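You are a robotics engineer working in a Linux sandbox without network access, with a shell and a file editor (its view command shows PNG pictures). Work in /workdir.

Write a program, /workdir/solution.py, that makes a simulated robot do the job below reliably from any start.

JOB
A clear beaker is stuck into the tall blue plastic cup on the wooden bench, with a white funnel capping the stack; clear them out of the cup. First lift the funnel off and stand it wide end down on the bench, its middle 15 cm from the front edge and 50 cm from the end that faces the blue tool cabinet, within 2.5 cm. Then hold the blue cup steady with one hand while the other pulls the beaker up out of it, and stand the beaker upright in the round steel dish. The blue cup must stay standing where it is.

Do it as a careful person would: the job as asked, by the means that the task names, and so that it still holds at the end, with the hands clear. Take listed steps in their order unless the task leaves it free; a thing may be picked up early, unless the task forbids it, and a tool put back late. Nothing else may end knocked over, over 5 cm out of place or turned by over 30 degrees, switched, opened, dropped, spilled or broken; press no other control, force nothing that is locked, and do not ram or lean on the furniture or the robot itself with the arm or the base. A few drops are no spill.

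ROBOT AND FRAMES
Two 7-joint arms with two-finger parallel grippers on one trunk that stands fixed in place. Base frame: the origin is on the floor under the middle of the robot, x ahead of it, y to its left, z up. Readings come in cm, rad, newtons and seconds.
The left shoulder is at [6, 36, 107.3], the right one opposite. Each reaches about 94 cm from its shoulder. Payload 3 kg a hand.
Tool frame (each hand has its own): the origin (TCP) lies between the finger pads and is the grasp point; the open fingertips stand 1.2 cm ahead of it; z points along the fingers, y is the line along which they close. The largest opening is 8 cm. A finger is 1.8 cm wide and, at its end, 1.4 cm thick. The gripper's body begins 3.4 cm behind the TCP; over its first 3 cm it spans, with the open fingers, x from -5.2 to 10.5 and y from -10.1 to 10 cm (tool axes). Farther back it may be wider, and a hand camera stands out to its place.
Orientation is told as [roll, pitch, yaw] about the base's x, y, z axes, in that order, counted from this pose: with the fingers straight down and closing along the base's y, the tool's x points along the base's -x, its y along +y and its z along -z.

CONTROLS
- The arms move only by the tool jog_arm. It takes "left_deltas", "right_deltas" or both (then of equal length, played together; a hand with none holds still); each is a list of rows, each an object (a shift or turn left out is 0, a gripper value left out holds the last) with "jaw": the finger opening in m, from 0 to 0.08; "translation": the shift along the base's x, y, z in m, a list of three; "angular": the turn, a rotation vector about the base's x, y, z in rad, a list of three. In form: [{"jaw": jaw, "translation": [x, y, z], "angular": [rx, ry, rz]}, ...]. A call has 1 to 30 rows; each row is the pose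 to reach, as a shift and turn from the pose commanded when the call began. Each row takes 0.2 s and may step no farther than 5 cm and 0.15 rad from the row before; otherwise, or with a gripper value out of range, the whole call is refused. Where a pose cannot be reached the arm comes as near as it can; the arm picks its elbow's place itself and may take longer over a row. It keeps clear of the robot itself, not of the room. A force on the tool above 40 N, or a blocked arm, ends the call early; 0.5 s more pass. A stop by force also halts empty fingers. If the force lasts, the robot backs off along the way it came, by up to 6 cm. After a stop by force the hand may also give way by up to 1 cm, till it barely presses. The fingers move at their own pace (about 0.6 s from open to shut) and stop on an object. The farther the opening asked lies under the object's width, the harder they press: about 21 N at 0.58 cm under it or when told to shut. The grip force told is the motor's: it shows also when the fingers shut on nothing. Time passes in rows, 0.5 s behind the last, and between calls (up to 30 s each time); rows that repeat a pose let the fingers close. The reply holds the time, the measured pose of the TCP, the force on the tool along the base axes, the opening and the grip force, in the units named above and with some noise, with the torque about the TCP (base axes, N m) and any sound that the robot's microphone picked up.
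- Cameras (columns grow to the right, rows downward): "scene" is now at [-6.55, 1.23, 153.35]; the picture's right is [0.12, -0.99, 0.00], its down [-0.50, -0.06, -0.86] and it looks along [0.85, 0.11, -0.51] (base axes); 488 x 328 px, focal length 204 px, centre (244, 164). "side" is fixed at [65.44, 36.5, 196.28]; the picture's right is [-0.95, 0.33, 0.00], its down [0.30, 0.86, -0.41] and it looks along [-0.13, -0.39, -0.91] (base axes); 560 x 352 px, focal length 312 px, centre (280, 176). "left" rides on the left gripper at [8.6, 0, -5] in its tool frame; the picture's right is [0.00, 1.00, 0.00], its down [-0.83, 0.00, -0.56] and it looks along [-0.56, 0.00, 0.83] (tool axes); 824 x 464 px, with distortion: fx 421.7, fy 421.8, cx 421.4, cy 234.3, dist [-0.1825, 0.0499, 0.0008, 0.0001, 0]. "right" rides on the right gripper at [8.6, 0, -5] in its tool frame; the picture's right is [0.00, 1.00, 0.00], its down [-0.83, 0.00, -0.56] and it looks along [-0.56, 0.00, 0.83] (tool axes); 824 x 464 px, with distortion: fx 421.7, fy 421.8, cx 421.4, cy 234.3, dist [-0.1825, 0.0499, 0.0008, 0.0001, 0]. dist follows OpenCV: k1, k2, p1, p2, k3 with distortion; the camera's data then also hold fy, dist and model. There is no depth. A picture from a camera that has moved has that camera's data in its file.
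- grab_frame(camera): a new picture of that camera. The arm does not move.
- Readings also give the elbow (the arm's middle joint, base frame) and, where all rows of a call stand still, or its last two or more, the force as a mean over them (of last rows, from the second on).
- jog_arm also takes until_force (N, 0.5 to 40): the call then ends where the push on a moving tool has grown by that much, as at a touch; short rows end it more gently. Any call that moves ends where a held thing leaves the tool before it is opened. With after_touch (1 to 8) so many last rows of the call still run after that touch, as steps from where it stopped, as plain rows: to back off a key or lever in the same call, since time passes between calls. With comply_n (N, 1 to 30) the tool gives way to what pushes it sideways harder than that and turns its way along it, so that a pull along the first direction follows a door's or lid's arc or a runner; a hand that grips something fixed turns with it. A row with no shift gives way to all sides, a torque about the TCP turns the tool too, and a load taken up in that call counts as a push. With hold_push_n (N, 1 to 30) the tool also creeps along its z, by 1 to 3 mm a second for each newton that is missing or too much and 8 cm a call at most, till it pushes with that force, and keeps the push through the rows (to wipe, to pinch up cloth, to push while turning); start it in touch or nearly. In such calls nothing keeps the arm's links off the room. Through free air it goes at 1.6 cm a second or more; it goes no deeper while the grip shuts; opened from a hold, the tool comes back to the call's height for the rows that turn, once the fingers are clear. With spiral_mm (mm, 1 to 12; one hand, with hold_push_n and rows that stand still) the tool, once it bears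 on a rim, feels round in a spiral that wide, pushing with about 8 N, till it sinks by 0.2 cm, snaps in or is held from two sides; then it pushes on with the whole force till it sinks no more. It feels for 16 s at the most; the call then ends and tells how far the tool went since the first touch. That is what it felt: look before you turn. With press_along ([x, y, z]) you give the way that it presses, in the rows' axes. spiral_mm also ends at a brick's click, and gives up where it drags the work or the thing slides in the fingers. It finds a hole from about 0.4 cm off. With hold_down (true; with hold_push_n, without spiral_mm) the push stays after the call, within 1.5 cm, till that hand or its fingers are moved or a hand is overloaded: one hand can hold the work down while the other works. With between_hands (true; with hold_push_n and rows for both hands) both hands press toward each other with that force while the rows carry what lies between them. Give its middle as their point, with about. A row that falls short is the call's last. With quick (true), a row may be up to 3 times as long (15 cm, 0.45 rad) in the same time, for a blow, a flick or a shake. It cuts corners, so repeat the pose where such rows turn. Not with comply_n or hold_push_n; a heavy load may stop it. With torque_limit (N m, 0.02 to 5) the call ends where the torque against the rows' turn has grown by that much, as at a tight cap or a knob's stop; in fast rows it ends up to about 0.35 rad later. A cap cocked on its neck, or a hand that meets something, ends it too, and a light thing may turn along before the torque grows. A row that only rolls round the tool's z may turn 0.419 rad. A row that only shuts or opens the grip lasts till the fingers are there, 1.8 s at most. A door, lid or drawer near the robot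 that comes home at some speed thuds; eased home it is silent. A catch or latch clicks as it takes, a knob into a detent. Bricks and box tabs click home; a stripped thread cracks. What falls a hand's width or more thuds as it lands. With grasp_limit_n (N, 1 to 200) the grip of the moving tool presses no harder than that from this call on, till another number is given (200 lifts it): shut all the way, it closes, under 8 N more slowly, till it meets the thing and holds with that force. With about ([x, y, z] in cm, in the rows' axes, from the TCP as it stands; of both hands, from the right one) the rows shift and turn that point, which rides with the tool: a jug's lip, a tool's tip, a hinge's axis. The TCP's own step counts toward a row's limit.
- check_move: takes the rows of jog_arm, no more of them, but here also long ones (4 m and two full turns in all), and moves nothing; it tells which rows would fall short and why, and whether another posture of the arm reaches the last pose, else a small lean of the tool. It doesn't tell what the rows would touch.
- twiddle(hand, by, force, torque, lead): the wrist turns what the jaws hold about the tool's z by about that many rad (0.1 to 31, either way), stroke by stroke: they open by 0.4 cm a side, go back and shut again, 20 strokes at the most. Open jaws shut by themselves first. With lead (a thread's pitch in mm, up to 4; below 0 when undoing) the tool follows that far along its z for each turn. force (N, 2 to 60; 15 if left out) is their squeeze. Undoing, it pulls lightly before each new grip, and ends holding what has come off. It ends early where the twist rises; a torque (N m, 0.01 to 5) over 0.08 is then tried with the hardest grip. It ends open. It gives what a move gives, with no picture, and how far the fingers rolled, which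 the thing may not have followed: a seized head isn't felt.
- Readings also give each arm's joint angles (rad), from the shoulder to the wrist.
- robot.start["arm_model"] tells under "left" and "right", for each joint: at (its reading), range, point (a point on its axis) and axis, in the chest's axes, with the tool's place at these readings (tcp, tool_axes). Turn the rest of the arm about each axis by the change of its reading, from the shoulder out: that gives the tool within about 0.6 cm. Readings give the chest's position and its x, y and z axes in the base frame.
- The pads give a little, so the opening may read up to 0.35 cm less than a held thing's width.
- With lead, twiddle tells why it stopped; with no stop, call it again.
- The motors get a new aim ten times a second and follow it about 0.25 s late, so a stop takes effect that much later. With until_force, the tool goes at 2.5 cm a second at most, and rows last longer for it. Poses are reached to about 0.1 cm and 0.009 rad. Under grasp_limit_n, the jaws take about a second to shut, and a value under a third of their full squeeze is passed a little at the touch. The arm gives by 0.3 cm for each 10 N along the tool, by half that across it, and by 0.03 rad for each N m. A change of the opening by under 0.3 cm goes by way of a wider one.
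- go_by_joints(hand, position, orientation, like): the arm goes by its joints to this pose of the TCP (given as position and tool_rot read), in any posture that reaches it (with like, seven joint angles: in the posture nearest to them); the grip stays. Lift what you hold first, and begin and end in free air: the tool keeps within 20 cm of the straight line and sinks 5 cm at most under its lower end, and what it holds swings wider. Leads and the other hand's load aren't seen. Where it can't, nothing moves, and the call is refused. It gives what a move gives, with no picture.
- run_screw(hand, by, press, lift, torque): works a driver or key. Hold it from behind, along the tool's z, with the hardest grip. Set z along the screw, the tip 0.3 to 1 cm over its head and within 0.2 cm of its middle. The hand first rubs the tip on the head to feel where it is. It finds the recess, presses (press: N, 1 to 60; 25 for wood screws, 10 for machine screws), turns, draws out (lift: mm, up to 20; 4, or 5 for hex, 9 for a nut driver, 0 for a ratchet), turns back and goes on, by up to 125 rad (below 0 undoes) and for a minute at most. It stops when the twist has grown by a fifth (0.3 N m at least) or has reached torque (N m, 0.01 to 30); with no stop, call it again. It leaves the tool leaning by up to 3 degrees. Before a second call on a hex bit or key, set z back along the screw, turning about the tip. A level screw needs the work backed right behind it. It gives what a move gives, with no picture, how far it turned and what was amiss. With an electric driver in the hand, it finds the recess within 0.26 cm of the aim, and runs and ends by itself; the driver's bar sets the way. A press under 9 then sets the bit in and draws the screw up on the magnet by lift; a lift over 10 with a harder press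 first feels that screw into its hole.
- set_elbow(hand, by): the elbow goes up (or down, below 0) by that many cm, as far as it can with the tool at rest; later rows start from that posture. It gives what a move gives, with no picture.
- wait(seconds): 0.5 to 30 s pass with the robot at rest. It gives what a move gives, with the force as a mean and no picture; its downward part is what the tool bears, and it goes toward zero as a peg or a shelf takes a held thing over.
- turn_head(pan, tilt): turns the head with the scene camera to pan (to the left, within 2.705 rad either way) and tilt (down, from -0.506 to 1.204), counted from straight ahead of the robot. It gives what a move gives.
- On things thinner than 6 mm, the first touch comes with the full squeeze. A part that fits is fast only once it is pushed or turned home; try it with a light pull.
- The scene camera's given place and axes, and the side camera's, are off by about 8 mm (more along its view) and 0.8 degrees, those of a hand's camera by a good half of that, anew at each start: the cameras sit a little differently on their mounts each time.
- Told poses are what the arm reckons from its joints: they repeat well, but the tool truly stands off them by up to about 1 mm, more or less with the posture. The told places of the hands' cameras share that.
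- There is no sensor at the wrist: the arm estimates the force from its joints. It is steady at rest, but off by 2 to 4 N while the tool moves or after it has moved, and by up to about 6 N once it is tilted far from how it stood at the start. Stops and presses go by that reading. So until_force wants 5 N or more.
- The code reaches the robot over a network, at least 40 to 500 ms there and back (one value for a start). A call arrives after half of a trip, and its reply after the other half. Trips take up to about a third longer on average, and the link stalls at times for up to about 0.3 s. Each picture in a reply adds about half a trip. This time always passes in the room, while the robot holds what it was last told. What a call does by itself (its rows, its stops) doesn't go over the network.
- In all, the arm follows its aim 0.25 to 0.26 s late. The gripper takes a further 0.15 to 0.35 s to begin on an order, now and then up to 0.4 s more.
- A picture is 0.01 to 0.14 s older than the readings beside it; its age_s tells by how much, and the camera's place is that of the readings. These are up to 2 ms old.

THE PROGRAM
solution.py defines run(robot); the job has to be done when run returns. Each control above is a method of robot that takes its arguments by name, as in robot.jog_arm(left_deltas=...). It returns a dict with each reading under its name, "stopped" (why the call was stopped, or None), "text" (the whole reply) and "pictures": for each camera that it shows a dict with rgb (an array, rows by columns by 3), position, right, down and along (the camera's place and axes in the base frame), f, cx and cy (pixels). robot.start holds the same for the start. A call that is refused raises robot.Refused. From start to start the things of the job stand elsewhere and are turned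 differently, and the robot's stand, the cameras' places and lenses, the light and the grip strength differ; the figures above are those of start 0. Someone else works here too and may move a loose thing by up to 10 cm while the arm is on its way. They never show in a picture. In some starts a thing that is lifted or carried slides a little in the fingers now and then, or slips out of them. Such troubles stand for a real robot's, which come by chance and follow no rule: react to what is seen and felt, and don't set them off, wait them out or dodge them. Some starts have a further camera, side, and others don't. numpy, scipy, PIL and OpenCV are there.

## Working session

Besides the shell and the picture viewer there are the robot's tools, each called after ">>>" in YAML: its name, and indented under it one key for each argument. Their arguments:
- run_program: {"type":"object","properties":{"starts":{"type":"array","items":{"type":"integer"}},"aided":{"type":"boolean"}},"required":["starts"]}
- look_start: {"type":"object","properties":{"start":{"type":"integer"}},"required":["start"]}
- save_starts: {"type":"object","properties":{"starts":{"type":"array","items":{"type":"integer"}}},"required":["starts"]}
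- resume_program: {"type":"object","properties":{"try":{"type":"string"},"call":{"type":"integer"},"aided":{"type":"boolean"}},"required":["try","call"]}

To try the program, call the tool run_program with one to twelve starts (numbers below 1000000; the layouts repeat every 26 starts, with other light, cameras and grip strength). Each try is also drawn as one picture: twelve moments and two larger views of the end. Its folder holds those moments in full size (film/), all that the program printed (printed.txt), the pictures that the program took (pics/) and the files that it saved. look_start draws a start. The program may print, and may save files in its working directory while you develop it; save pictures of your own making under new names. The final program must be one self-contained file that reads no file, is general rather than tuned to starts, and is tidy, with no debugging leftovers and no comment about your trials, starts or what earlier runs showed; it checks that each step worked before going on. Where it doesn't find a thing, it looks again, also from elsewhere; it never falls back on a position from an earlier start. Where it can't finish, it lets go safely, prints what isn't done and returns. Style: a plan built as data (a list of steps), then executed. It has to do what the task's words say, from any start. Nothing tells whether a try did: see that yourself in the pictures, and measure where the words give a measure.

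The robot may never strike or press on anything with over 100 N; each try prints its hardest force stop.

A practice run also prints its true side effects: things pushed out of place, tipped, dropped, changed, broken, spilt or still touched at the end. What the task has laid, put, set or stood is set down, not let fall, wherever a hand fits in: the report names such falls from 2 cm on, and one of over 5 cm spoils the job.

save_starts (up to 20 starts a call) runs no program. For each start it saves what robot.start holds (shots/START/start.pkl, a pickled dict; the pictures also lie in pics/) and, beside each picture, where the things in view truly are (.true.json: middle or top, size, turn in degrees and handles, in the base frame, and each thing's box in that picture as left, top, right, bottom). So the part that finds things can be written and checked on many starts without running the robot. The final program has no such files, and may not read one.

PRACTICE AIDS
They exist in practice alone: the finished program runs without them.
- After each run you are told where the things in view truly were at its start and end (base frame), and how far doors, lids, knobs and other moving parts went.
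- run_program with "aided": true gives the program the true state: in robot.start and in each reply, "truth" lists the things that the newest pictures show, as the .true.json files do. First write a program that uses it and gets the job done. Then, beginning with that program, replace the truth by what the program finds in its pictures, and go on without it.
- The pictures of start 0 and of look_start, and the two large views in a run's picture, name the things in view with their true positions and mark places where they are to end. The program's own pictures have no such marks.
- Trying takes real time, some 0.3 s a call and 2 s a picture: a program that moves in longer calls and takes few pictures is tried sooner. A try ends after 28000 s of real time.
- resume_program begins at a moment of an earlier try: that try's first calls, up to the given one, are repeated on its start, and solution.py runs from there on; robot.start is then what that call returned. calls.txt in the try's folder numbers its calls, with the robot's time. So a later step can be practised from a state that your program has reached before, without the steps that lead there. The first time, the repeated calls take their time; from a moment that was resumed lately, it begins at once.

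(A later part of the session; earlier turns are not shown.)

```bash
cd /workdir; cat > tools_list.py <<'E'
import json,pickle,glob,os
for i in range(32):
    s=pickle.load(open(f'shots/{i}/start.pkl','rb'))
    th={}
    for f in glob.glob(f'shots/{i}/pics/*.true.json'):
        for t in json.load(open(f))['things']: th[t['name']]=t
    print(i,list(s['pictures']),s['left_position'],s['right_position'],s['chest position'],s['head pan, tilt'])
    for n,t in sorted(th.items()): print('    ',n,{k:v for k,v in t.items() if k not in('name','box')})
E
python3 tools_list.py
```

```text
0 ['scene', 'right', 'left', 'side'] [38.21, 14.99, 142.7] [37.14, -17.49, 143.85] [0.01, -0.0, 107.31] [0.124, 0.532]
     funnel {'centre': [73.4, -8.9, 115.2], 'size': [13.5, 11.5, 12.5], 'yaw': -110.0, 'tilt': 2, 'foot_top_z': [108.8, 121.6]}
     lab beaker {'centre': [73.8, -7.8, 107.3], 'size': [7.5, 7.1, 9.5], 'yaw': -110.0, 'tilt': 0, 'foot_top_z': [102.5, 112.0]}
     side bench top {'top': [81.5, 0.0, 90.0], 'size': [148.8, 63.8], 'yaw': -90.0}
     steel dish {'centre': [59.9, 27.4, 93.0], 'size': [14.0, 13.6, 6.0], 'yaw': -77.0, 'tilt': 0, 'foot_top_z': [90.0, 96.0]}
     water cup {'centre': [73.7, -7.9, 97.5], 'size': [7.8, 7.6, 15.0], 'yaw': -110.0, 'tilt': 0, 'foot_top_z': [90.0, 105.0]}
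1 ['scene', 'right', 'left', 'side'] [44.35, 30.23, 142.8] [40.12, -8.62, 139.96] [-0.0, -0.02, 107.31] [0.326, 0.679]
     funnel {'centre': [56.3, 10.9, 115.2], 'size': [13.5, 11.5, 12.5], 'yaw': 19.0, 'tilt': 2, 'foot_top_z': [108.8, 121.6]}
     lab beaker {'centre': [55.1, 10.5, 107.3], 'size': [7.5, 7.1, 9.5], 'yaw': 19.0, 'tilt': 0, 'foot_top_z': [102.5, 112.0]}
     side bench top {'top': [81.5, 0.0, 90.0], 'size': [148.8, 63.8], 'yaw': -90.0}
     steel dish {'centre': [66.1, 26.3, 93.0], 'size': [14.0, 13.6, 6.0], 'yaw': -70.0, 'tilt': 0, 'foot_top_z': [90.0, 96.0]}
     water cup {'centre': [55.3, 10.6, 97.5], 'size': [7.8, 7.6, 15.0], 'yaw': 19.0, 'tilt': 0, 'foot_top_z': [90.0, 105.0]}
2 ['scene', 'right', 'left', 'side'] [51.25, 20.24, 136.64] [39.2, -12.08, 141.92] [0.01, -0.01, 107.27] [0.047, 0.372]
     funnel {'centre': [87.9, 5.4, 115.2], 'size': [13.5, 11.5, 12.5], 'yaw': -137.0, 'tilt': 2, 'foot_top_z': [108.8, 121.6]}
     lab beaker {'centre': [88.7, 6.2, 107.3], 'size': [7.5, 7.1, 9.5], 'yaw': -137.0, 'tilt': 0, 'foot_top_z': [102.5, 112.0]}
     side bench top {'top': [81.5, -5.0, 90.0], 'size': [148.8, 63.8], 'yaw': -90.0}
     steel dish {'centre': [73.8, 38.9, 93.0], 'size': [14.0, 13.6, 6.0], 'yaw': -28.0, 'tilt': 0, 'foot_top_z': [90.0, 96.0]}
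     water cup {'centre': [88.6, 6.1, 97.5], 'size': [7.8, 7.6, 15.0], 'yaw': -137.0, 'tilt': 0, 'foot_top_z': [90.0, 105.0]}
3 ['scene', 'right', 'left', 'side'] [43.12, 22.24, 139.07] [44.38, -19.55, 133.78] [-0.0, 0.0, 107.3] [0.016, 0.674]
     funnel {'centre': [85.6, 10.8, 115.2], 'size': [13.5, 11.5, 12.5], 'yaw': 24.0, 'tilt': 2, 'foot_top_z': [108.8, 121.6]}
     lab beaker {'centre': [84.5, 10.3, 107.3], 'size': [7.5, 7.1, 9.5], 'yaw': 24.0, 'tilt': 0, 'foot_top_z': [102.5, 112.0]}
     side bench top {'top': [86.5, -5.0, 90.0], 'size': [148.8, 63.8], 'yaw': -90.0}
     steel dish {'centre': [59.7, 24.2, 93.0], 'size': [14.0, 13.6, 6.0], 'yaw': -171.0, 'tilt': 0, 'foot_top_z': [90.0, 96.0]}
     water cup {'centre': [84.7, 10.4, 97.5], 'size': [7.8, 7.6, 15.0], 'yaw': 24.0, 'tilt': 0, 'foot_top_z': [90.0, 105.0]}
4 ['scene', 'right', 'left', 'side'] [38.86, 13.15, 141.04] [51.46, -31.94, 136.51] [-0.01, -0.0, 107.29] [0.141, 0.649]
     funnel {'centre': [65.9, -15.1, 115.2], 'size': [13.5, 11.5, 12.5], 'yaw': -125.0, 'tilt': 2, 'foot_top_z': [108.8, 121.6]}
     lab beaker {'centre': [66.6, -14.1, 107.3], 'size': [7.5, 7.1, 9.5], 'yaw': -125.0, 'tilt': 0, 'foot_top_z': [102.5, 112.0]}
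     side bench top {'top': [81.5, -5.0, 90.0], 'size': [148.8, 63.8], 'yaw': -90.0}
     steel dish {'centre': [73.9, 39.0, 93.0], 'size': [14.0, 13.6, 6.0], 'yaw': -7.0, 'tilt': 0, 'foot_top_z': [90.0, 96.0]}
     water cup {'centre': [66.5, -14.2, 97.5], 'size': [7.8, 7.6, 15.0], 'yaw': -125.0, 'tilt': 0, 'foot_top_z': [90.0, 105.0]}
5 ['scene', 'right', 'left', 'side'] [46.07, 15.23, 138.35] [42.69, -23.08, 143.13] [-0.01, -0.0, 107.3] [-0.222, 0.738]
     funnel {'centre': [80.5, 0.8, 115.2], 'size': [13.5, 11.5, 12.5], 'yaw': -93.0, 'tilt': 2, 'foot_top_z': [108.8, 121.6]}
     lab beaker {'centre': [80.6, 2.0, 107.3], 'size': [7.5, 7.1, 9.5], 'yaw': -93.0, 'tilt': 0, 'foot_top_z': [102.5, 112.0]}
     side bench top {'top': [81.5, 0.0, 90.0], 'size': [148.8, 63.8], 'yaw': -90.0}
     steel dish {'centre': [63.5, 0.1, 93.0], 'size': [14.0, 13.6, 6.0], 'yaw': -40.0, 'tilt': 0, 'foot_top_z': [90.0, 96.0]}
     water cup {'centre': [80.6, 1.8, 97.5], 'size': [7.8, 7.6, 15.0], 'yaw': -93.0, 'tilt': 0, 'foot_top_z': [90.0, 105.0]}
6 ['scene', 'right', 'left', 'side'] [40.11, 8.88, 140.33] [38.36, -29.72, 140.32] [0.01, 0.01, 107.29] [0.117, 0.545]
     funnel {'centre': [83.1, -19.5, 115.2], 'size': [13.5, 11.5, 12.5], 'yaw': -66.0, 'tilt': 2, 'foot_top_z': [108.8, 121.6]}
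     lab beaker {'centre': [82.6, -18.4, 107.3], 'size': [7.5, 7.1, 9.5], 'yaw': -66.0, 'tilt': 0, 'foot_top_z': [102.5, 112.0]}
     side bench top {'top': [81.5, 0.0, 90.0], 'size': [148.8, 63.8], 'yaw': -90.0}
     steel dish {'centre': [75.5, 3.5, 93.0], 'size': [14.0, 13.6, 6.0], 'yaw': 137.0, 'tilt': 0, 'foot_top_z': [90.0, 96.0]}
     water cup {'centre': [82.7, -18.6, 97.5], 'size': [7.8, 7.6, 15.0], 'yaw': -66.0, 'tilt': 0, 'foot_top_z': [90.0, 105.0]}
7 ['scene', 'right', 'left', 'side'] [37.53, 41.4, 137.42] [33.54, 1.54, 137.62] [0.0, -0.02, 107.31] [0.312, 0.489]
     funnel {'centre': [52.4, 24.4, 115.2], 'size': [13.5, 11.5, 12.5], 'yaw': -170.0, 'tilt': 2, 'foot_top_z': [108.8, 121.6]}
     lab beaker {'centre': [53.6, 24.6, 107.3], 'size': [7.5, 7.1, 9.5], 'yaw': -170.0, 'tilt': 0, 'foot_top_z': [102.5, 112.0]}
     side bench top {'top': [81.5, 0.0, 90.0], 'size': [148.8, 63.8], 'yaw': -90.0}
     steel dish {'centre': [58.8, 55.8, 93.0], 'size': [14.0, 13.6, 6.0], 'yaw': 47.0, 'tilt': 0, 'foot_top_z': [90.0, 96.0]}
     water cup {'centre': [53.4, 24.6, 97.5], 'size': [7.8, 7.6, 15.0], 'yaw': -170.0, 'tilt': 0, 'foot_top_z': [90.0, 105.0]}
8 ['scene', 'right', 'left', 'side'] [51.42, 19.51, 133.67] [43.09, -22.3, 137.3] [-0.02, -0.01, 107.3] [0.143, 0.538]
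     funnel {'centre': [74.2, -6.5, 115.2], 'size': [13.5, 11.5, 12.5], 'yaw': -59.0, 'tilt': 2, 'foot_top_z': [108.8, 121.6]}
     lab beaker {'centre': [73.6, -5.5, 107.3], 'size': [7.5, 7.1, 9.5], 'yaw': -59.0, 'tilt': 0, 'foot_top_z': [102.5, 112.0]}
     side bench top {'top': [81.5, -5.0, 90.0], 'size': [148.8, 63.8], 'yaw': -90.0}
     steel dish {'centre': [69.7, 28.0, 93.0], 'size': [14.0, 13.6, 6.0], 'yaw': -36.0, 'tilt': 0, 'foot_top_z': [90.0, 96.0]}
     water cup {'centre': [73.7, -5.6, 97.5], 'size': [7.8, 7.6, 15.0], 'yaw': -59.0, 'tilt': 0, 'foot_top_z': [90.0, 105.0]}
9 ['scene', 'right', 'left', 'side'] [50.28, 18.82, 137.27] [45.41, -16.86, 137.25] [-0.0, 0.0, 107.29] [0.265, 0.719]
     funnel {'centre': [72.4, -11.7, 115.2], 'size': [13.5, 11.5, 12.5], 'yaw': -90.0, 'tilt': 2, 'foot_top_z': [108.8, 121.6]}
     lab beaker {'centre': [72.4, -10.6, 107.3], 'size': [7.5, 7.1, 9.5], 'yaw': -90.0, 'tilt': 0, 'foot_top_z': [102.5, 112.0]}
     side bench top {'top': [81.5, 0.0, 90.0], 'size': [148.8, 63.8], 'yaw': -90.0}
     steel dish {'centre': [84.4, 50.8, 93.0], 'size': [14.0, 13.6, 6.0], 'yaw': -141.0, 'tilt': 0, 'foot_top_z': [90.0, 96.0]}
     water cup {'centre': [72.4, -10.7, 97.5], 'size': [7.8, 7.6, 15.0], 'yaw': -90.0, 'tilt': 0, 'foot_top_z': [90.0, 105.0]}
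10 ['scene', 'right', 'left', 'side'] [40.54, 26.57, 141.42] [46.1, -15.05, 138.96] [0.0, 0.0, 107.29] [0.136, 0.67]
     funnel {'centre': [75.2, 2.5, 115.2], 'size': [13.5, 11.5, 12.5], 'yaw': -22.0, 'tilt': 2, 'foot_top_z': [108.8, 121.6]}
     lab beaker {'centre': [74.1, 2.9, 107.3], 'size': [7.5, 7.1, 9.5], 'yaw': -22.0, 'tilt': 0, 'foot_top_z': [102.5, 112.0]}
     side bench top {'top': [86.5, 0.0, 90.0], 'size': [148.8, 63.8], 'yaw': -90.0}
     steel dish {'centre': [79.6, 57.8, 93.0], 'size': [14.0, 13.6, 6.0], 'yaw': 136.0, 'tilt': 0, 'foot_top_z': [90.0, 96.0]}
     water cup {'centre': [74.3, 2.9, 97.5], 'size': [7.8, 7.6, 15.0], 'yaw': -22.0, 'tilt': 0, 'foot_top_z': [90.0, 105.0]}
11 ['scene', 'right', 'left', 'side'] [41.44, 25.25, 137.61] [33.2, -5.0, 141.12] [0.0, 0.0, 107.3] [0.042, 0.538]
     funnel {'centre': [70.4, 14.5, 115.2], 'size': [13.5, 11.5, 12.5], 'yaw': -61.0, 'tilt': 2, 'foot_top_z': [108.8, 121.6]}
     lab beaker {'centre': [69.8, 15.6, 107.3], 'size': [7.5, 7.1, 9.5], 'yaw': -61.0, 'tilt': 0, 'foot_top_z': [102.5, 112.0]}
     side bench top {'top': [81.5, -5.0, 90.0], 'size': [148.8, 63.8], 'yaw': -90.0}
     steel dish {'centre': [77.0, 49.5, 93.0], 'size': [14.0, 13.6, 6.0], 'yaw': -117.0, 'tilt': 0, 'foot_top_z': [90.0, 96.0]}
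     water cup {'centre': [69.9, 15.4, 97.5], 'size': [7.8, 7.6, 15.0], 'yaw': -61.0, 'tilt': 0, 'foot_top_z': [90.0, 105.0]}
12 ['scene', 'right', 'left', 'side'] [44.86, 18.44, 140.98] [43.89, -20.63, 138.45] [0.0, -0.0, 107.3] [0.07, 0.41]
     funnel {'centre': [86.2, -7.4, 115.2], 'size': [13.5, 11.5, 12.5], 'yaw': -17.0, 'tilt': 2, 'foot_top_z': [108.8, 121.6]}
     lab beaker {'centre': [85.0, -7.1, 107.3], 'size': [7.5, 7.1, 9.5], 'yaw': -17.0, 'tilt': 0, 'foot_top_z': [102.5, 112.0]}
     side bench top {'top': [86.5, -5.0, 90.0], 'size': [148.8, 63.8], 'yaw': -90.0}
     steel dish {'centre': [80.8, 43.1, 93.0], 'size': [14.0, 13.6, 6.0], 'yaw': -70.0, 'tilt': 0, 'foot_top_z': [90.0, 96.0]}
     water cup {'centre': [85.2, -7.1, 97.5], 'size': [7.8, 7.6, 15.0], 'yaw': -17.0, 'tilt': 0, 'foot_top_z': [90.0, 105.0]}
13 ['scene', 'right', 'left', 'side'] [52.57, 16.48, 134.04] [44.57, -19.16, 136.64] [0.0, 0.02, 107.32] [0.185, 0.726]
     funnel {'centre': [63.6, -9.6, 115.2], 'size': [13.5, 11.5, 12.5], 'yaw': -12.0, 'tilt': 2, 'foot_top_z': [108.8, 121.6]}
     lab beaker {'centre': [62.4, -9.4, 107.3], 'size': [7.5, 7.1, 9.5], 'yaw': -12.0, 'tilt': 0, 'foot_top_z': [102.5, 112.0]}
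     side bench top {'top': [86.5, 0.0, 90.0], 'size': [148.8, 63.8], 'yaw': -90.0}
     steel dish {'centre': [62.3, 21.1, 93.0], 'size': [14.0, 13.6, 6.0], 'yaw': 94.0, 'tilt': 0, 'foot_top_z': [90.0, 96.0]}
     water cup {'centre': [62.6, -9.4, 97.5], 'size': [7.8, 7.6, 15.0], 'yaw': -12.0, 'tilt': 0, 'foot_top_z': [90.0, 105.0]}
14 ['scene', 'right', 'left', 'side'] [37.52, 16.67, 142.63] [44.76, -18.74, 139.4] [0.0, -0.01, 107.29] [0.169, 0.585]
     funnel {'centre': [75.1, 0.0, 115.2], 'size': [13.5, 11.5, 12.5], 'yaw': 97.0, 'tilt': 2, 'foot_top_z': [108.8, 121.6]}
     lab beaker {'centre': [75.2, -1.2, 107.3], 'size': [7.5, 7.1, 9.5], 'yaw': 97.0, 'tilt': 0, 'foot_top_z': [102.5, 112.0]}
     steel dish {'centre': [61.5, 15.6, 93.0], 'size': [14.0, 13.6, 6.0], 'yaw': -126.0, 'tilt': 0, 'foot_top_z': [90.0, 96.0]}
     water cup {'centre': [75.2, -1.0, 97.5], 'size': [7.8, 7.6, 15.0], 'yaw': 97.0, 'tilt': 0, 'foot_top_z': [90.0, 105.0]}
15 ['scene', 'right', 'left', 'side'] [45.36, 17.16, 134.62] [38.96, -12.83, 140.8] [0.01, -0.0, 107.3] [0.068, 0.543]
     funnel {'centre': [73.8, -0.4, 115.2], 'size': [13.5, 11.5, 12.5], 'yaw': -114.0, 'tilt': 2, 'foot_top_z': [108.8, 121.6]}
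     lab beaker {'centre': [74.3, 0.6, 107.3], 'size': [7.5, 7.1, 9.5], 'yaw': -114.0, 'tilt': 0, 'foot_top_z': [102.5, 112.0]}
     side bench top {'top': [81.5, 0.0, 90.0], 'size': [148.8, 63.8], 'yaw': -90.0}
     steel dish {'centre': [64.6, 41.9, 93.0], 'size': [14.0, 13.6, 6.0], 'yaw': -122.0, 'tilt': 0, 'foot_top_z': [90.0, 96.0]}
     water cup {'centre': [74.2, 0.5, 97.5], 'size': [7.8, 7.6, 15.0], 'yaw': -114.0, 'tilt': 0, 'foot_top_z': [90.0, 105.0]}
16 ['scene', 'right', 'left', 'side'] [50.41, 23.79, 137.51] [50.09, -18.46, 134.37] [-0.01, 0.01, 107.3] [0.119, 0.689]
     funnel {'centre': [68.3, 2.4, 115.2], 'size': [13.5, 11.5, 12.5], 'yaw': -178.0, 'tilt': 2, 'foot_top_z': [108.8, 121.6]}
     lab beaker {'centre': [69.5, 2.5, 107.3], 'size': [7.5, 7.1, 9.5], 'yaw': -178.0, 'tilt': 0, 'foot_top_z': [102.5, 112.0]}
     side bench top {'top': [81.5, 0.0, 90.0], 'size': [148.8, 63.8], 'yaw': -90.0}
     steel dish {'centre': [55.1, 33.6, 93.0], 'size': [14.0, 13.6, 6.0], 'yaw': -167.0, 'tilt': 0, 'foot_top_z': [90.0, 96.0]}
     water cup {'centre': [69.3, 2.5, 97.5], 'size': [7.8, 7.6, 15.0], 'yaw': -178.0, 'tilt': 0, 'foot_top_z': [90.0, 105.0]}
17 ['scene', 'right', 'left', 'side'] [41.49, 25.15, 137.84] [40.0, -9.31, 140.18] [0.01, 0.01, 107.31] [0.126, 0.424]
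     funnel {'centre': [84.9, 9.7, 115.2], 'size': [13.5, 11.5, 12.5], 'yaw': -145.0, 'tilt': 2, 'foot_top_z': [108.8, 121.6]}
     lab beaker {'centre': [85.8, 10.4, 107.3], 'size': [7.5, 7.1, 9.5], 'yaw': -145.0, 'tilt': 0, 'foot_top_z': [102.5, 112.0]}
     side bench top {'top': [86.5, 0.0, 90.0], 'size': [148.8, 63.8], 'yaw': -90.0}
     steel dish {'centre': [63.3, 44.1, 93.0], 'size': [14.0, 13.6, 6.0], 'yaw': -100.0, 'tilt': 0, 'foot_top_z': [90.0, 96.0]}
     water cup {'centre': [85.7, 10.3, 97.5], 'size': [7.8, 7.6, 15.0], 'yaw': -145.0, 'tilt': 0, 'foot_top_z': [90.0, 105.0]}
18 ['scene', 'right', 'left', 'side'] [51.14, 27.63, 134.08] [40.62, -6.2, 139.43] [0.0, 0.01, 107.3] [-0.047, 0.51]
     funnel {'centre': [70.9, 18.1, 115.2], 'size': [13.5, 11.5, 12.5], 'yaw': -113.0, 'tilt': 2, 'foot_top_z': [108.8, 121.6]}
     lab beaker {'centre': [71.4, 19.1, 107.3], 'size': [7.5, 7.1, 9.5], 'yaw': -113.0, 'tilt': 0, 'foot_top_z': [102.5, 112.0]}
     side bench top {'top': [81.5, 0.0, 90.0], 'size': [148.8, 63.8], 'yaw': -90.0}
     steel dish {'centre': [56.3, 34.3, 93.0], 'size': [14.0, 13.6, 6.0], 'yaw': -93.0, 'tilt': 0, 'foot_top_z': [90.0, 96.0]}
     water cup {'centre': [71.3, 19.0, 97.5], 'size': [7.8, 7.6, 15.0], 'yaw': -113.0, 'tilt': 0, 'foot_top_z': [90.0, 105.0]}
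19 ['scene', 'right', 'left', 'side'] [54.28, 27.31, 133.77] [45.72, -16.27, 134.81] [-0.01, -0.0, 107.3] [0.253, 0.74]
     funnel {'centre': [78.1, -2.3, 115.2], 'size': [13.5, 11.5, 12.5], 'yaw': 126.0, 'tilt': 2, 'foot_top_z': [108.8, 121.6]}
     lab beaker {'centre': [78.8, -3.3, 107.3], 'size': [7.5, 7.1, 9.5], 'yaw': 126.0, 'tilt': 0, 'foot_top_z': [102.5, 112.0]}
     side bench top {'top': [81.5, 0.0, 90.0], 'size': [148.8, 63.8], 'yaw': -90.0}
     steel dish {'centre': [72.4, 33.7, 93.0], 'size': [14.0, 13.6, 6.0], 'yaw': -115.0, 'tilt': 0, 'foot_top_z': [90.0, 96.0]}
     water cup {'centre': [78.7, -3.1, 97.5], 'size': [7.8, 7.6, 15.0], 'yaw': 126.0, 'tilt': 0, 'foot_top_z': [90.0, 105.0]}
20 ['scene', 'right', 'left', 'side'] [52.97, 36.55, 133.68] [40.0, -9.19, 140.83] [0.01, -0.01, 107.28] [0.058, 0.515]
     funnel {'centre': [59.8, 17.2, 115.2], 'size': [13.5, 11.5, 12.5], 'yaw': -19.0, 'tilt': 2, 'foot_top_z': [108.8, 121.6]}
     lab beaker {'centre': [58.6, 17.5, 107.3], 'size': [7.5, 7.1, 9.5], 'yaw': -19.0, 'tilt': 0, 'foot_top_z': [102.5, 112.0]}
     side bench top {'top': [81.5, -5.0, 90.0], 'size': [148.8, 63.8], 'yaw': -90.0}
     steel dish {'centre': [71.4, 39.6, 93.0], 'size': [14.0, 13.6, 6.0], 'yaw': 12.0, 'tilt': 0, 'foot_top_z': [90.0, 96.0]}
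     water cup {'centre': [58.8, 17.5, 97.5], 'size': [7.8, 7.6, 15.0], 'yaw': -19.0, 'tilt': 0, 'foot_top_z': [90.0, 105.0]}
21 ['scene', 'right', 'left', 'side'] [44.03, 20.38, 134.83] [31.96, -10.4, 144.0] [0.01, -0.01, 107.31] [0.267, 0.649]
     funnel {'centre': [92.0, 4.9, 115.2], 'size': [13.5, 11.5, 12.5], 'yaw': 67.0, 'tilt': 2, 'foot_top_z': [108.8, 121.6]}
     lab beaker {'centre': [91.5, 3.8, 107.3], 'size': [7.5, 7.1, 9.5], 'yaw': 67.0, 'tilt': 0, 'foot_top_z': [102.5, 112.0]}
     side bench top {'top': [86.5, -5.0, 90.0], 'size': [148.8, 63.8], 'yaw': -90.0}
     steel dish {'centre': [71.3, 32.4, 93.0], 'size': [14.0, 13.6, 6.0], 'yaw': -44.0, 'tilt': 0, 'foot_top_z': [90.0, 96.0]}
     water cup {'centre': [91.6, 4.0, 97.5], 'size': [7.8, 7.6, 15.0], 'yaw': 67.0, 'tilt': 0, 'foot_top_z': [90.0, 105.0]}
22 ['scene', 'right', 'left', 'side'] [43.19, 22.02, 138.03] [32.66, -7.86, 143.08] [-0.01, -0.02, 107.3] [-0.042, 0.67]
     funnel {'centre': [69.2, 13.0, 115.2], 'size': [13.5, 11.5, 12.5], 'yaw': -35.0, 'tilt': 2, 'foot_top_z': [108.8, 121.6]}
     lab beaker {'centre': [68.3, 13.7, 107.3], 'size': [7.5, 7.1, 9.5], 'yaw': -35.0, 'tilt': 0, 'foot_top_z': [102.5, 112.0]}
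     side bench top {'top': [86.5, 0.0, 90.0], 'size': [148.8, 63.8], 'yaw': -90.0}
     steel dish {'centre': [82.3, 39.9, 93.0], 'size': [14.0, 13.6, 6.0], 'yaw': -179.0, 'tilt': 0, 'foot_top_z': [90.0, 96.0]}
     water cup {'centre': [68.4, 13.6, 97.5], 'size': [7.8, 7.6, 15.0], 'yaw': -35.0, 'tilt': 0, 'foot_top_z': [90.0, 105.0]}
23 ['scene', 'right', 'left', 'side'] [39.9, 9.77, 140.55] [50.81, -28.89, 135.78] [-0.0, -0.0, 107.3] [0.211, 0.574]
     funnel {'centre': [63.2, -13.1, 115.2], 'size': [13.5, 11.5, 12.5], 'yaw': 175.0, 'tilt': 2, 'foot_top_z': [108.8, 121.6]}
     lab beaker {'centre': [64.4, -13.2, 107.3], 'size': [7.5, 7.1, 9.5], 'yaw': 175.0, 'tilt': 0, 'foot_top_z': [102.5, 112.0]}
     side bench top {'top': [81.5, 0.0, 90.0], 'size': [148.8, 63.8], 'yaw': -90.0}
     steel dish {'centre': [60.1, 17.0, 93.0], 'size': [14.0, 13.6, 6.0], 'yaw': -94.0, 'tilt': 0, 'foot_top_z': [90.0, 96.0]}
     water cup {'centre': [64.2, -13.2, 97.5], 'size': [7.8, 7.6, 15.0], 'yaw': 175.0, 'tilt': 0, 'foot_top_z': [90.0, 105.0]}
24 ['scene', 'right', 'left', 'side'] [44.23, 19.82, 138.33] [49.78, -23.79, 134.43] [0.01, -0.01, 107.29] [-0.087, 0.674]
     funnel {'centre': [70.1, -8.3, 115.2], 'size': [13.5, 11.5, 12.5], 'yaw': -19.0, 'tilt': 2, 'foot_top_z': [108.8, 121.6]}
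     lab beaker {'centre': [69.0, -7.9, 107.3], 'size': [7.5, 7.1, 9.5], 'yaw': -19.0, 'tilt': 0, 'foot_top_z': [102.5, 112.0]}
     side bench top {'top': [81.5, -5.0, 90.0], 'size': [148.8, 63.8], 'yaw': -90.0}
     steel dish {'centre': [66.6, 31.0, 93.0], 'size': [14.0, 13.6, 6.0], 'yaw': -91.0, 'tilt': 0, 'foot_top_z': [90.0, 96.0]}
     water cup {'centre': [69.2, -8.0, 97.5], 'size': [7.8, 7.6, 15.0], 'yaw': -19.0, 'tilt': 0, 'foot_top_z': [90.0, 105.0]}
25 ['scene', 'right', 'left', 'side'] [46.32, 14.45, 136.75] [45.85, -29.16, 140.36] [-0.0, -0.0, 107.3] [0.103, 0.522]
     funnel {'centre': [80.2, -10.4, 115.2], 'size': [13.5, 11.5, 12.5], 'yaw': 150.0, 'tilt': 2, 'foot_top_z': [108.8, 121.6]}
     lab beaker {'centre': [81.2, -11.0, 107.3], 'size': [7.5, 7.1, 9.5], 'yaw': 150.0, 'tilt': 0, 'foot_top_z': [102.5, 112.0]}
     side bench top {'top': [81.5, -5.0, 90.0], 'size': [148.8, 63.8], 'yaw': -90.0}
     steel dish {'centre': [58.2, 28.6, 93.0], 'size': [14.0, 13.6, 6.0], 'yaw': -85.0, 'tilt': 0, 'foot_top_z': [90.0, 96.0]}
     water cup {'centre': [81.1, -10.9, 97.5], 'size': [7.8, 7.6, 15.0], 'yaw': 150.0, 'tilt': 0, 'foot_top_z': [90.0, 105.0]}
26 ['scene', 'right', 'left', 'side'] [46.67, 13.03, 138.07] [42.88, -22.73, 139.77] [-0.02, 0.0, 107.28] [0.049, 0.595]
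     funnel {'centre': [73.4, -8.8, 115.2], 'size': [13.5, 11.5, 12.5], 'yaw': -110.0, 'tilt': 2, 'foot_top_z': [108.8, 121.6]}
     lab beaker {'centre': [73.8, -7.7, 107.3], 'size': [7.5, 7.1, 9.5], 'yaw': -110.0, 'tilt': 0, 'foot_top_z': [102.5, 112.0]}
     side bench top {'top': [81.5, 0.0, 90.0], 'size': [148.8, 63.8], 'yaw': -90.0}
     steel dish {'centre': [59.9, 27.4, 93.0], 'size': [14.0, 13.6, 6.0], 'yaw': -77.0, 'tilt': 0, 'foot_top_z': [90.0, 96.0]}
     water cup {'centre': [73.7, -7.9, 97.5], 'size': [7.8, 7.6, 15.0], 'yaw': -110.0, 'tilt': 0, 'foot_top_z': [90.0, 105.0]}
27 ['scene', 'right', 'left', 'side'] [46.32, 28.04, 137.08] [38.34, -14.65, 141.67] [0.02, -0.02, 107.31] [0.108, 0.777]
     funnel {'centre': [56.3, 10.9, 115.2], 'size': [13.5, 11.5, 12.5], 'yaw': 19.0, 'tilt': 2, 'foot_top_z': [108.8, 121.6]}
     lab beaker {'centre': [55.1, 10.5, 107.3], 'size': [7.5, 7.1, 9.5], 'yaw': 19.0, 'tilt': 0, 'foot_top_z': [102.5, 112.0]}
     side bench top {'top': [81.5, 0.0, 90.0], 'size': [148.8, 63.8], 'yaw': -90.0}
     steel dish {'centre': [66.1, 26.3, 93.0], 'size': [14.0, 13.6, 6.0], 'yaw': -70.0, 'tilt': 0, 'foot_top_z': [90.0, 96.0]}
     water cup {'centre': [55.3, 10.6, 97.5], 'size': [7.8, 7.6, 15.0], 'yaw': 19.0, 'tilt': 0, 'foot_top_z': [90.0, 105.0]}
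28 ['scene', 'right', 'left', 'side'] [37.5, 16.77, 142.37] [44.8, -18.57, 137.42] [0.0, -0.0, 107.29] [0.237, 0.572]
     funnel {'centre': [87.9, 5.4, 115.2], 'size': [13.5, 11.5, 12.5], 'yaw': -137.0, 'tilt': 2, 'foot_top_z': [108.8, 121.6]}
     lab beaker {'centre': [88.7, 6.2, 107.3], 'size': [7.5, 7.1, 9.5], 'yaw': -137.0, 'tilt': 0, 'foot_top_z': [102.5, 112.0]}
     side bench top {'top': [81.5, -5.0, 90.0], 'size': [148.8, 63.8], 'yaw': -90.0}
     steel dish {'centre': [73.8, 38.9, 93.0], 'size': [14.0, 13.6, 6.0], 'yaw': -28.0, 'tilt': 0, 'foot_top_z': [90.0, 96.0]}
     water cup {'centre': [88.6, 6.1, 97.5], 'size': [7.8, 7.6, 15.0], 'yaw': -137.0, 'tilt': 0, 'foot_top_z': [90.0, 105.0]}
29 ['scene', 'right', 'left', 'side'] [41.59, 25.03, 142.26] [46.61, -13.42, 135.84] [-0.0, 0.01, 107.29] [-0.063, 0.709]
     funnel {'centre': [85.6, 10.8, 115.2], 'size': [13.5, 11.5, 12.5], 'yaw': 24.0, 'tilt': 2, 'foot_top_z': [108.8, 121.6]}
     lab beaker {'centre': [84.5, 10.3, 107.3], 'size': [7.5, 7.1, 9.5], 'yaw': 24.0, 'tilt': 0, 'foot_top_z': [102.5, 112.0]}
     side bench top {'top': [86.5, -5.0, 90.0], 'size': [148.8, 63.8], 'yaw': -90.0}
     steel dish {'centre': [59.7, 24.2, 93.0], 'size': [14.0, 13.6, 6.0], 'yaw': -171.0, 'tilt': 0, 'foot_top_z': [90.0, 96.0]}
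     water cup {'centre': [84.7, 10.4, 97.5], 'size': [7.8, 7.6, 15.0], 'yaw': 24.0, 'tilt': 0, 'foot_top_z': [90.0, 105.0]}
30 ['scene', 'right', 'left', 'side'] [39.97, 9.36, 139.75] [43.61, -21.21, 137.89] [-0.02, 0.01, 107.31] [0.182, 0.51]
     funnel {'centre': [65.9, -15.0, 115.2], 'size': [13.5, 11.5, 12.5], 'yaw': -125.0, 'tilt': 2, 'foot_top_z': [108.8, 121.6]}
     lab beaker {'centre': [66.6, -14.1, 107.3], 'size': [7.5, 7.1, 9.5], 'yaw': -125.0, 'tilt': 0, 'foot_top_z': [102.5, 112.0]}
     side bench top {'top': [81.5, -5.0, 90.0], 'size': [148.8, 63.8], 'yaw': -90.0}
     steel dish {'centre': [73.9, 39.0, 93.0], 'size': [14.0, 13.6, 6.0], 'yaw': -7.0, 'tilt': 0, 'foot_top_z': [90.0, 96.0]}
     water cup {'centre': [66.5, -14.2, 97.5], 'size': [7.8, 7.6, 15.0], 'yaw': -125.0, 'tilt': 0, 'foot_top_z': [90.0, 105.0]}
31 ['scene', 'right', 'left', 'side'] [37.91, 15.74, 142.84] [45.43, -16.94, 138.61] [-0.01, 0.0, 107.29] [0.129, 0.59]
     funnel {'centre': [80.5, 0.8, 115.2], 'size': [13.5, 11.5, 12.5], 'yaw': -93.0, 'tilt': 2, 'foot_top_z': [108.8, 121.6]}
     lab beaker {'centre': [80.6, 2.0, 107.3], 'size': [7.5, 7.1, 9.5], 'yaw': -93.0, 'tilt': 0, 'foot_top_z': [102.5, 112.0]}
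     side bench top {'top': [81.5, 0.0, 90.0], 'size': [148.8, 63.8], 'yaw': -90.0}
     steel dish {'centre': [63.5, 0.1, 93.0], 'size': [14.0, 13.6, 6.0], 'yaw': -40.0, 'tilt': 0, 'foot_top_z': [90.0, 96.0]}
     water cup {'centre': [80.6, 1.8, 97.5], 'size': [7.8, 7.6, 15.0], 'yaw': -93.0, 'tilt': 0, 'foot_top_z': [90.0, 105.0]}
```

```bash
cd /workdir; mkdir -p dev; cat > dev/mont.py <<'E'
import sys,cv2,numpy as np
def mont(files,out,cols,scale=1.0,labels=None):
    ims=[]
    for i,f in enumerate(files):
        im=cv2.imread(f) if isinstance(f,str) else f.copy()
        if scale!=1: im=cv2.resize(im,None,fx=scale,fy=scale,interpolation=cv2.INTER_AREA if scale<1 else cv2.INTER_CUBIC)
        lab=labels[i] if labels else (f if isinstance(f,str) else str(i))
        cv2.putText(im,str(lab)[-40:],(3,14),cv2.FONT_HERSHEY_SIMPLEX,0.45,(0,255,255),1)
        ims.append(im)
    h=max(i.shape[0] for i in ims); w=max(i.shape[1] for i in ims)
    rows=(len(ims)+cols-1)//cols
    M=np.zeros((rows*h,cols*w,3),np.uint8)
    for i,im in enumerate(ims):
        r,c=divmod(i,cols); M[r*h:r*h+im.shape[0],c*w:c*w+im.shape[1]]=im
    cv2.imwrite(out,M)
if __name__=='__main__':
    mont(sys.argv[4:],sys.argv[1],int(sys.argv[2]),float(sys.argv[3]))
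E
python3 dev/mont.py dev/m1.png 3 1 $(for i in $(seq 0 11); do echo shots/$i/pics/000_side.png; done)
python3 dev/mont.py dev/m2.png 3 1 $(for i in $(seq 12 25); do echo shots/$i/pics/000_side.png; done)
python3 dev/mont.py dev/m3.png 4 1 $(for i in $(seq 0 15); do echo shots/$i/pics/000_scene.png; done)
```

```text
(no output)
```

View /workdir/dev/m1.png

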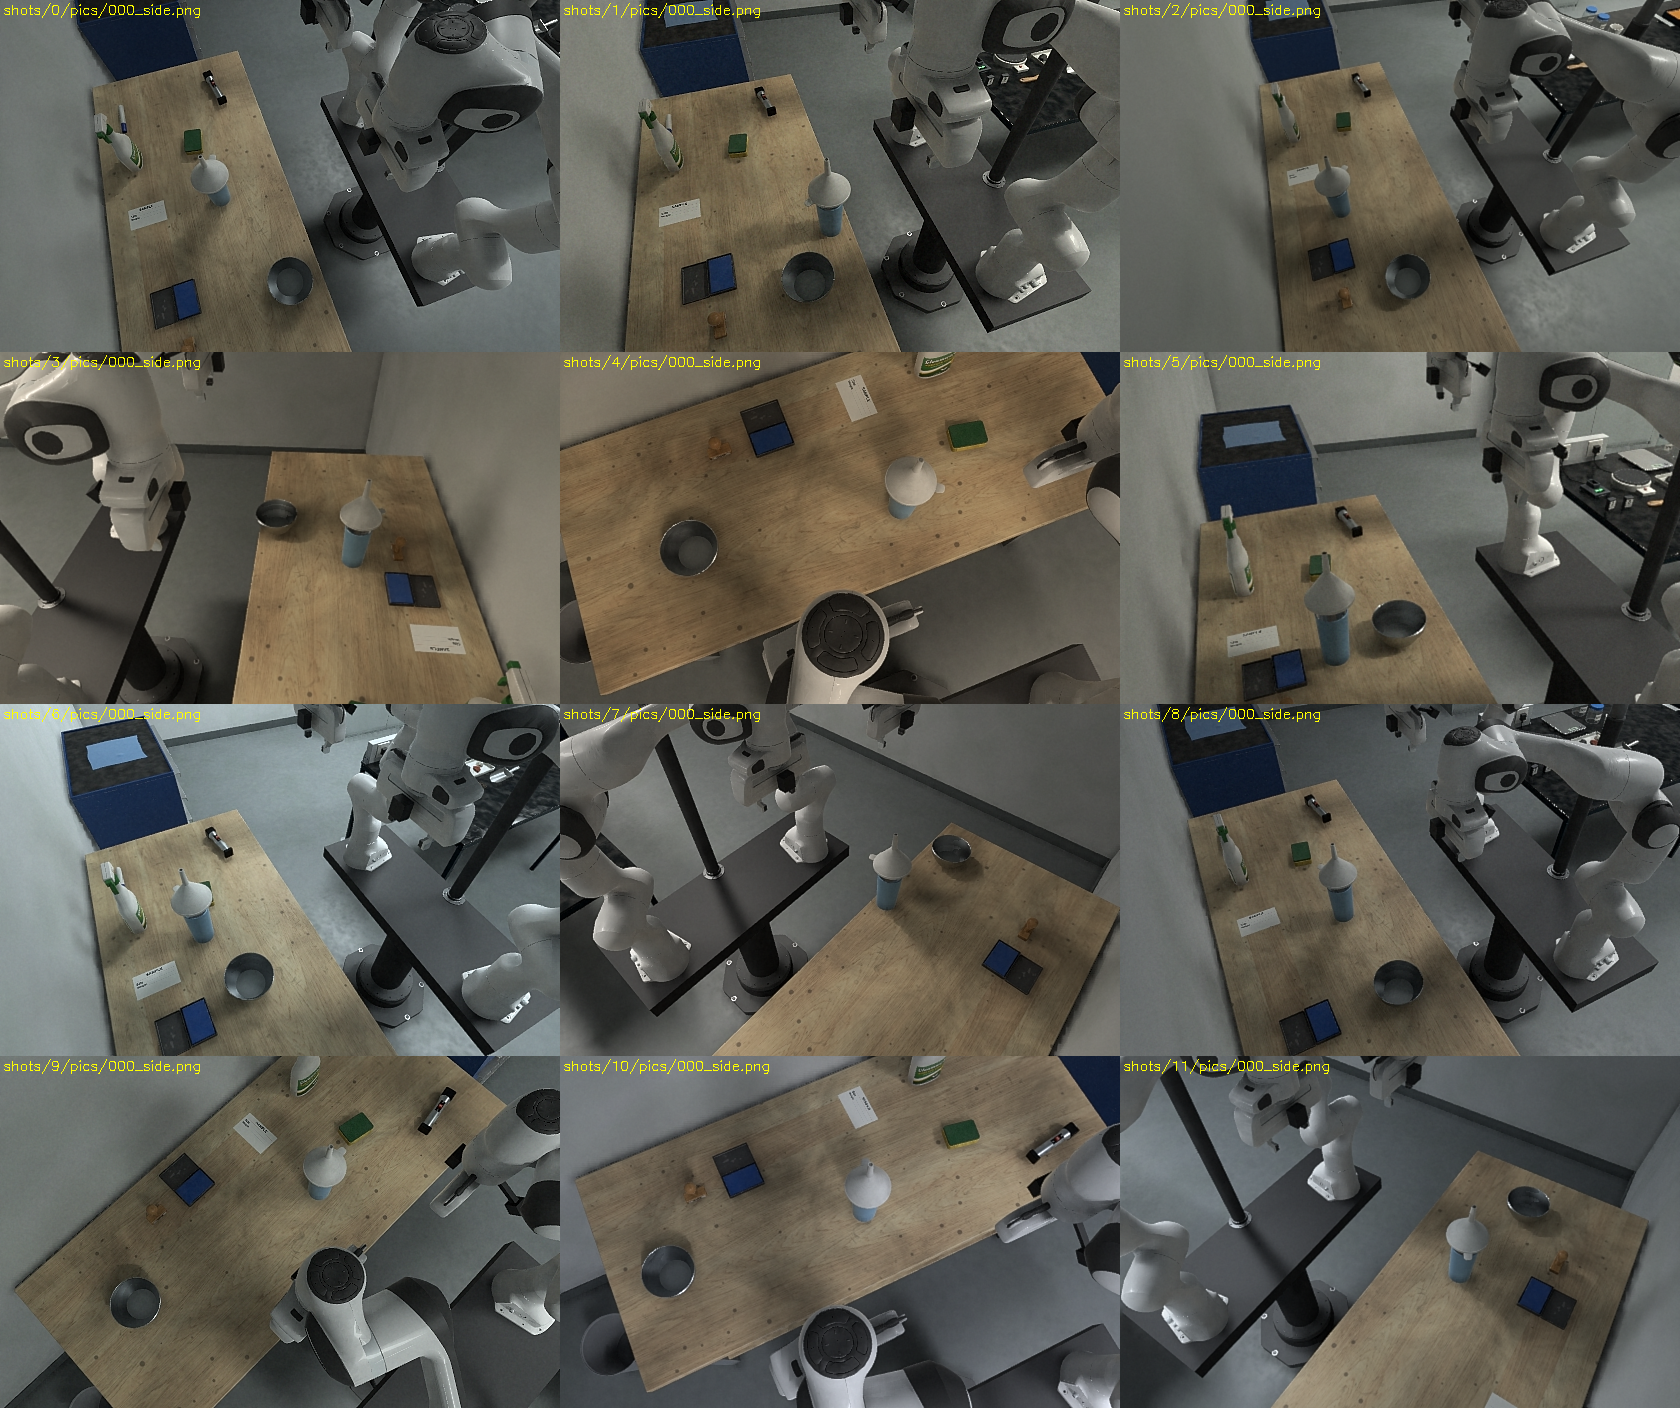

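View /workdir/dev/m3.png

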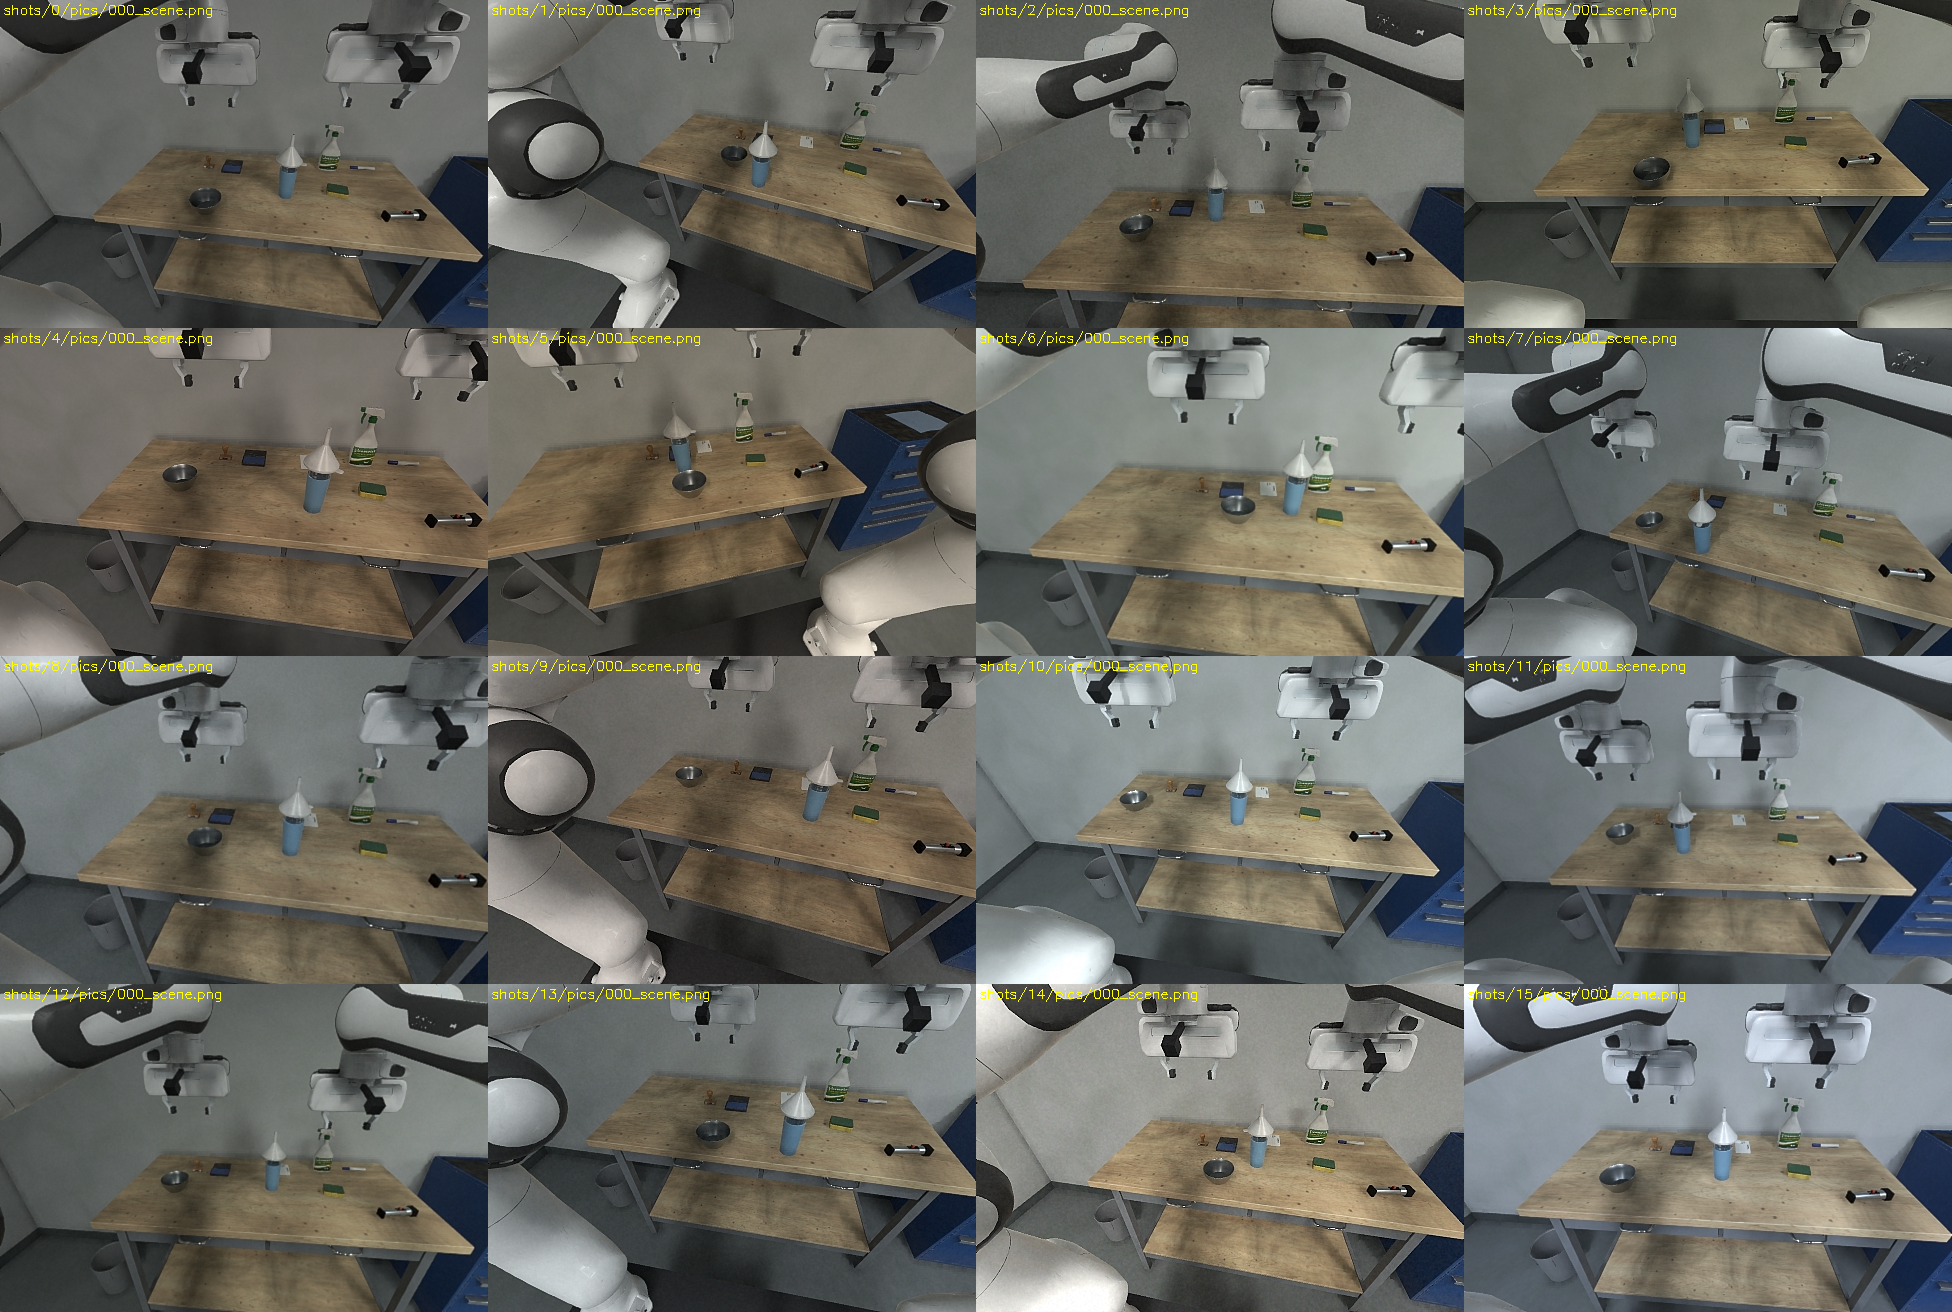

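```bash
cd /workdir; python3 dev/mont.py dev/m1.png 2 1 shots/1/pics/000_left.png shots/1/pics/000_right.png shots/2/pics/000_left.png shots/2/pics/000_right.png shots/7/pics/000_left.png shots/7/pics/000_right.png
```

```text
(no output)
```

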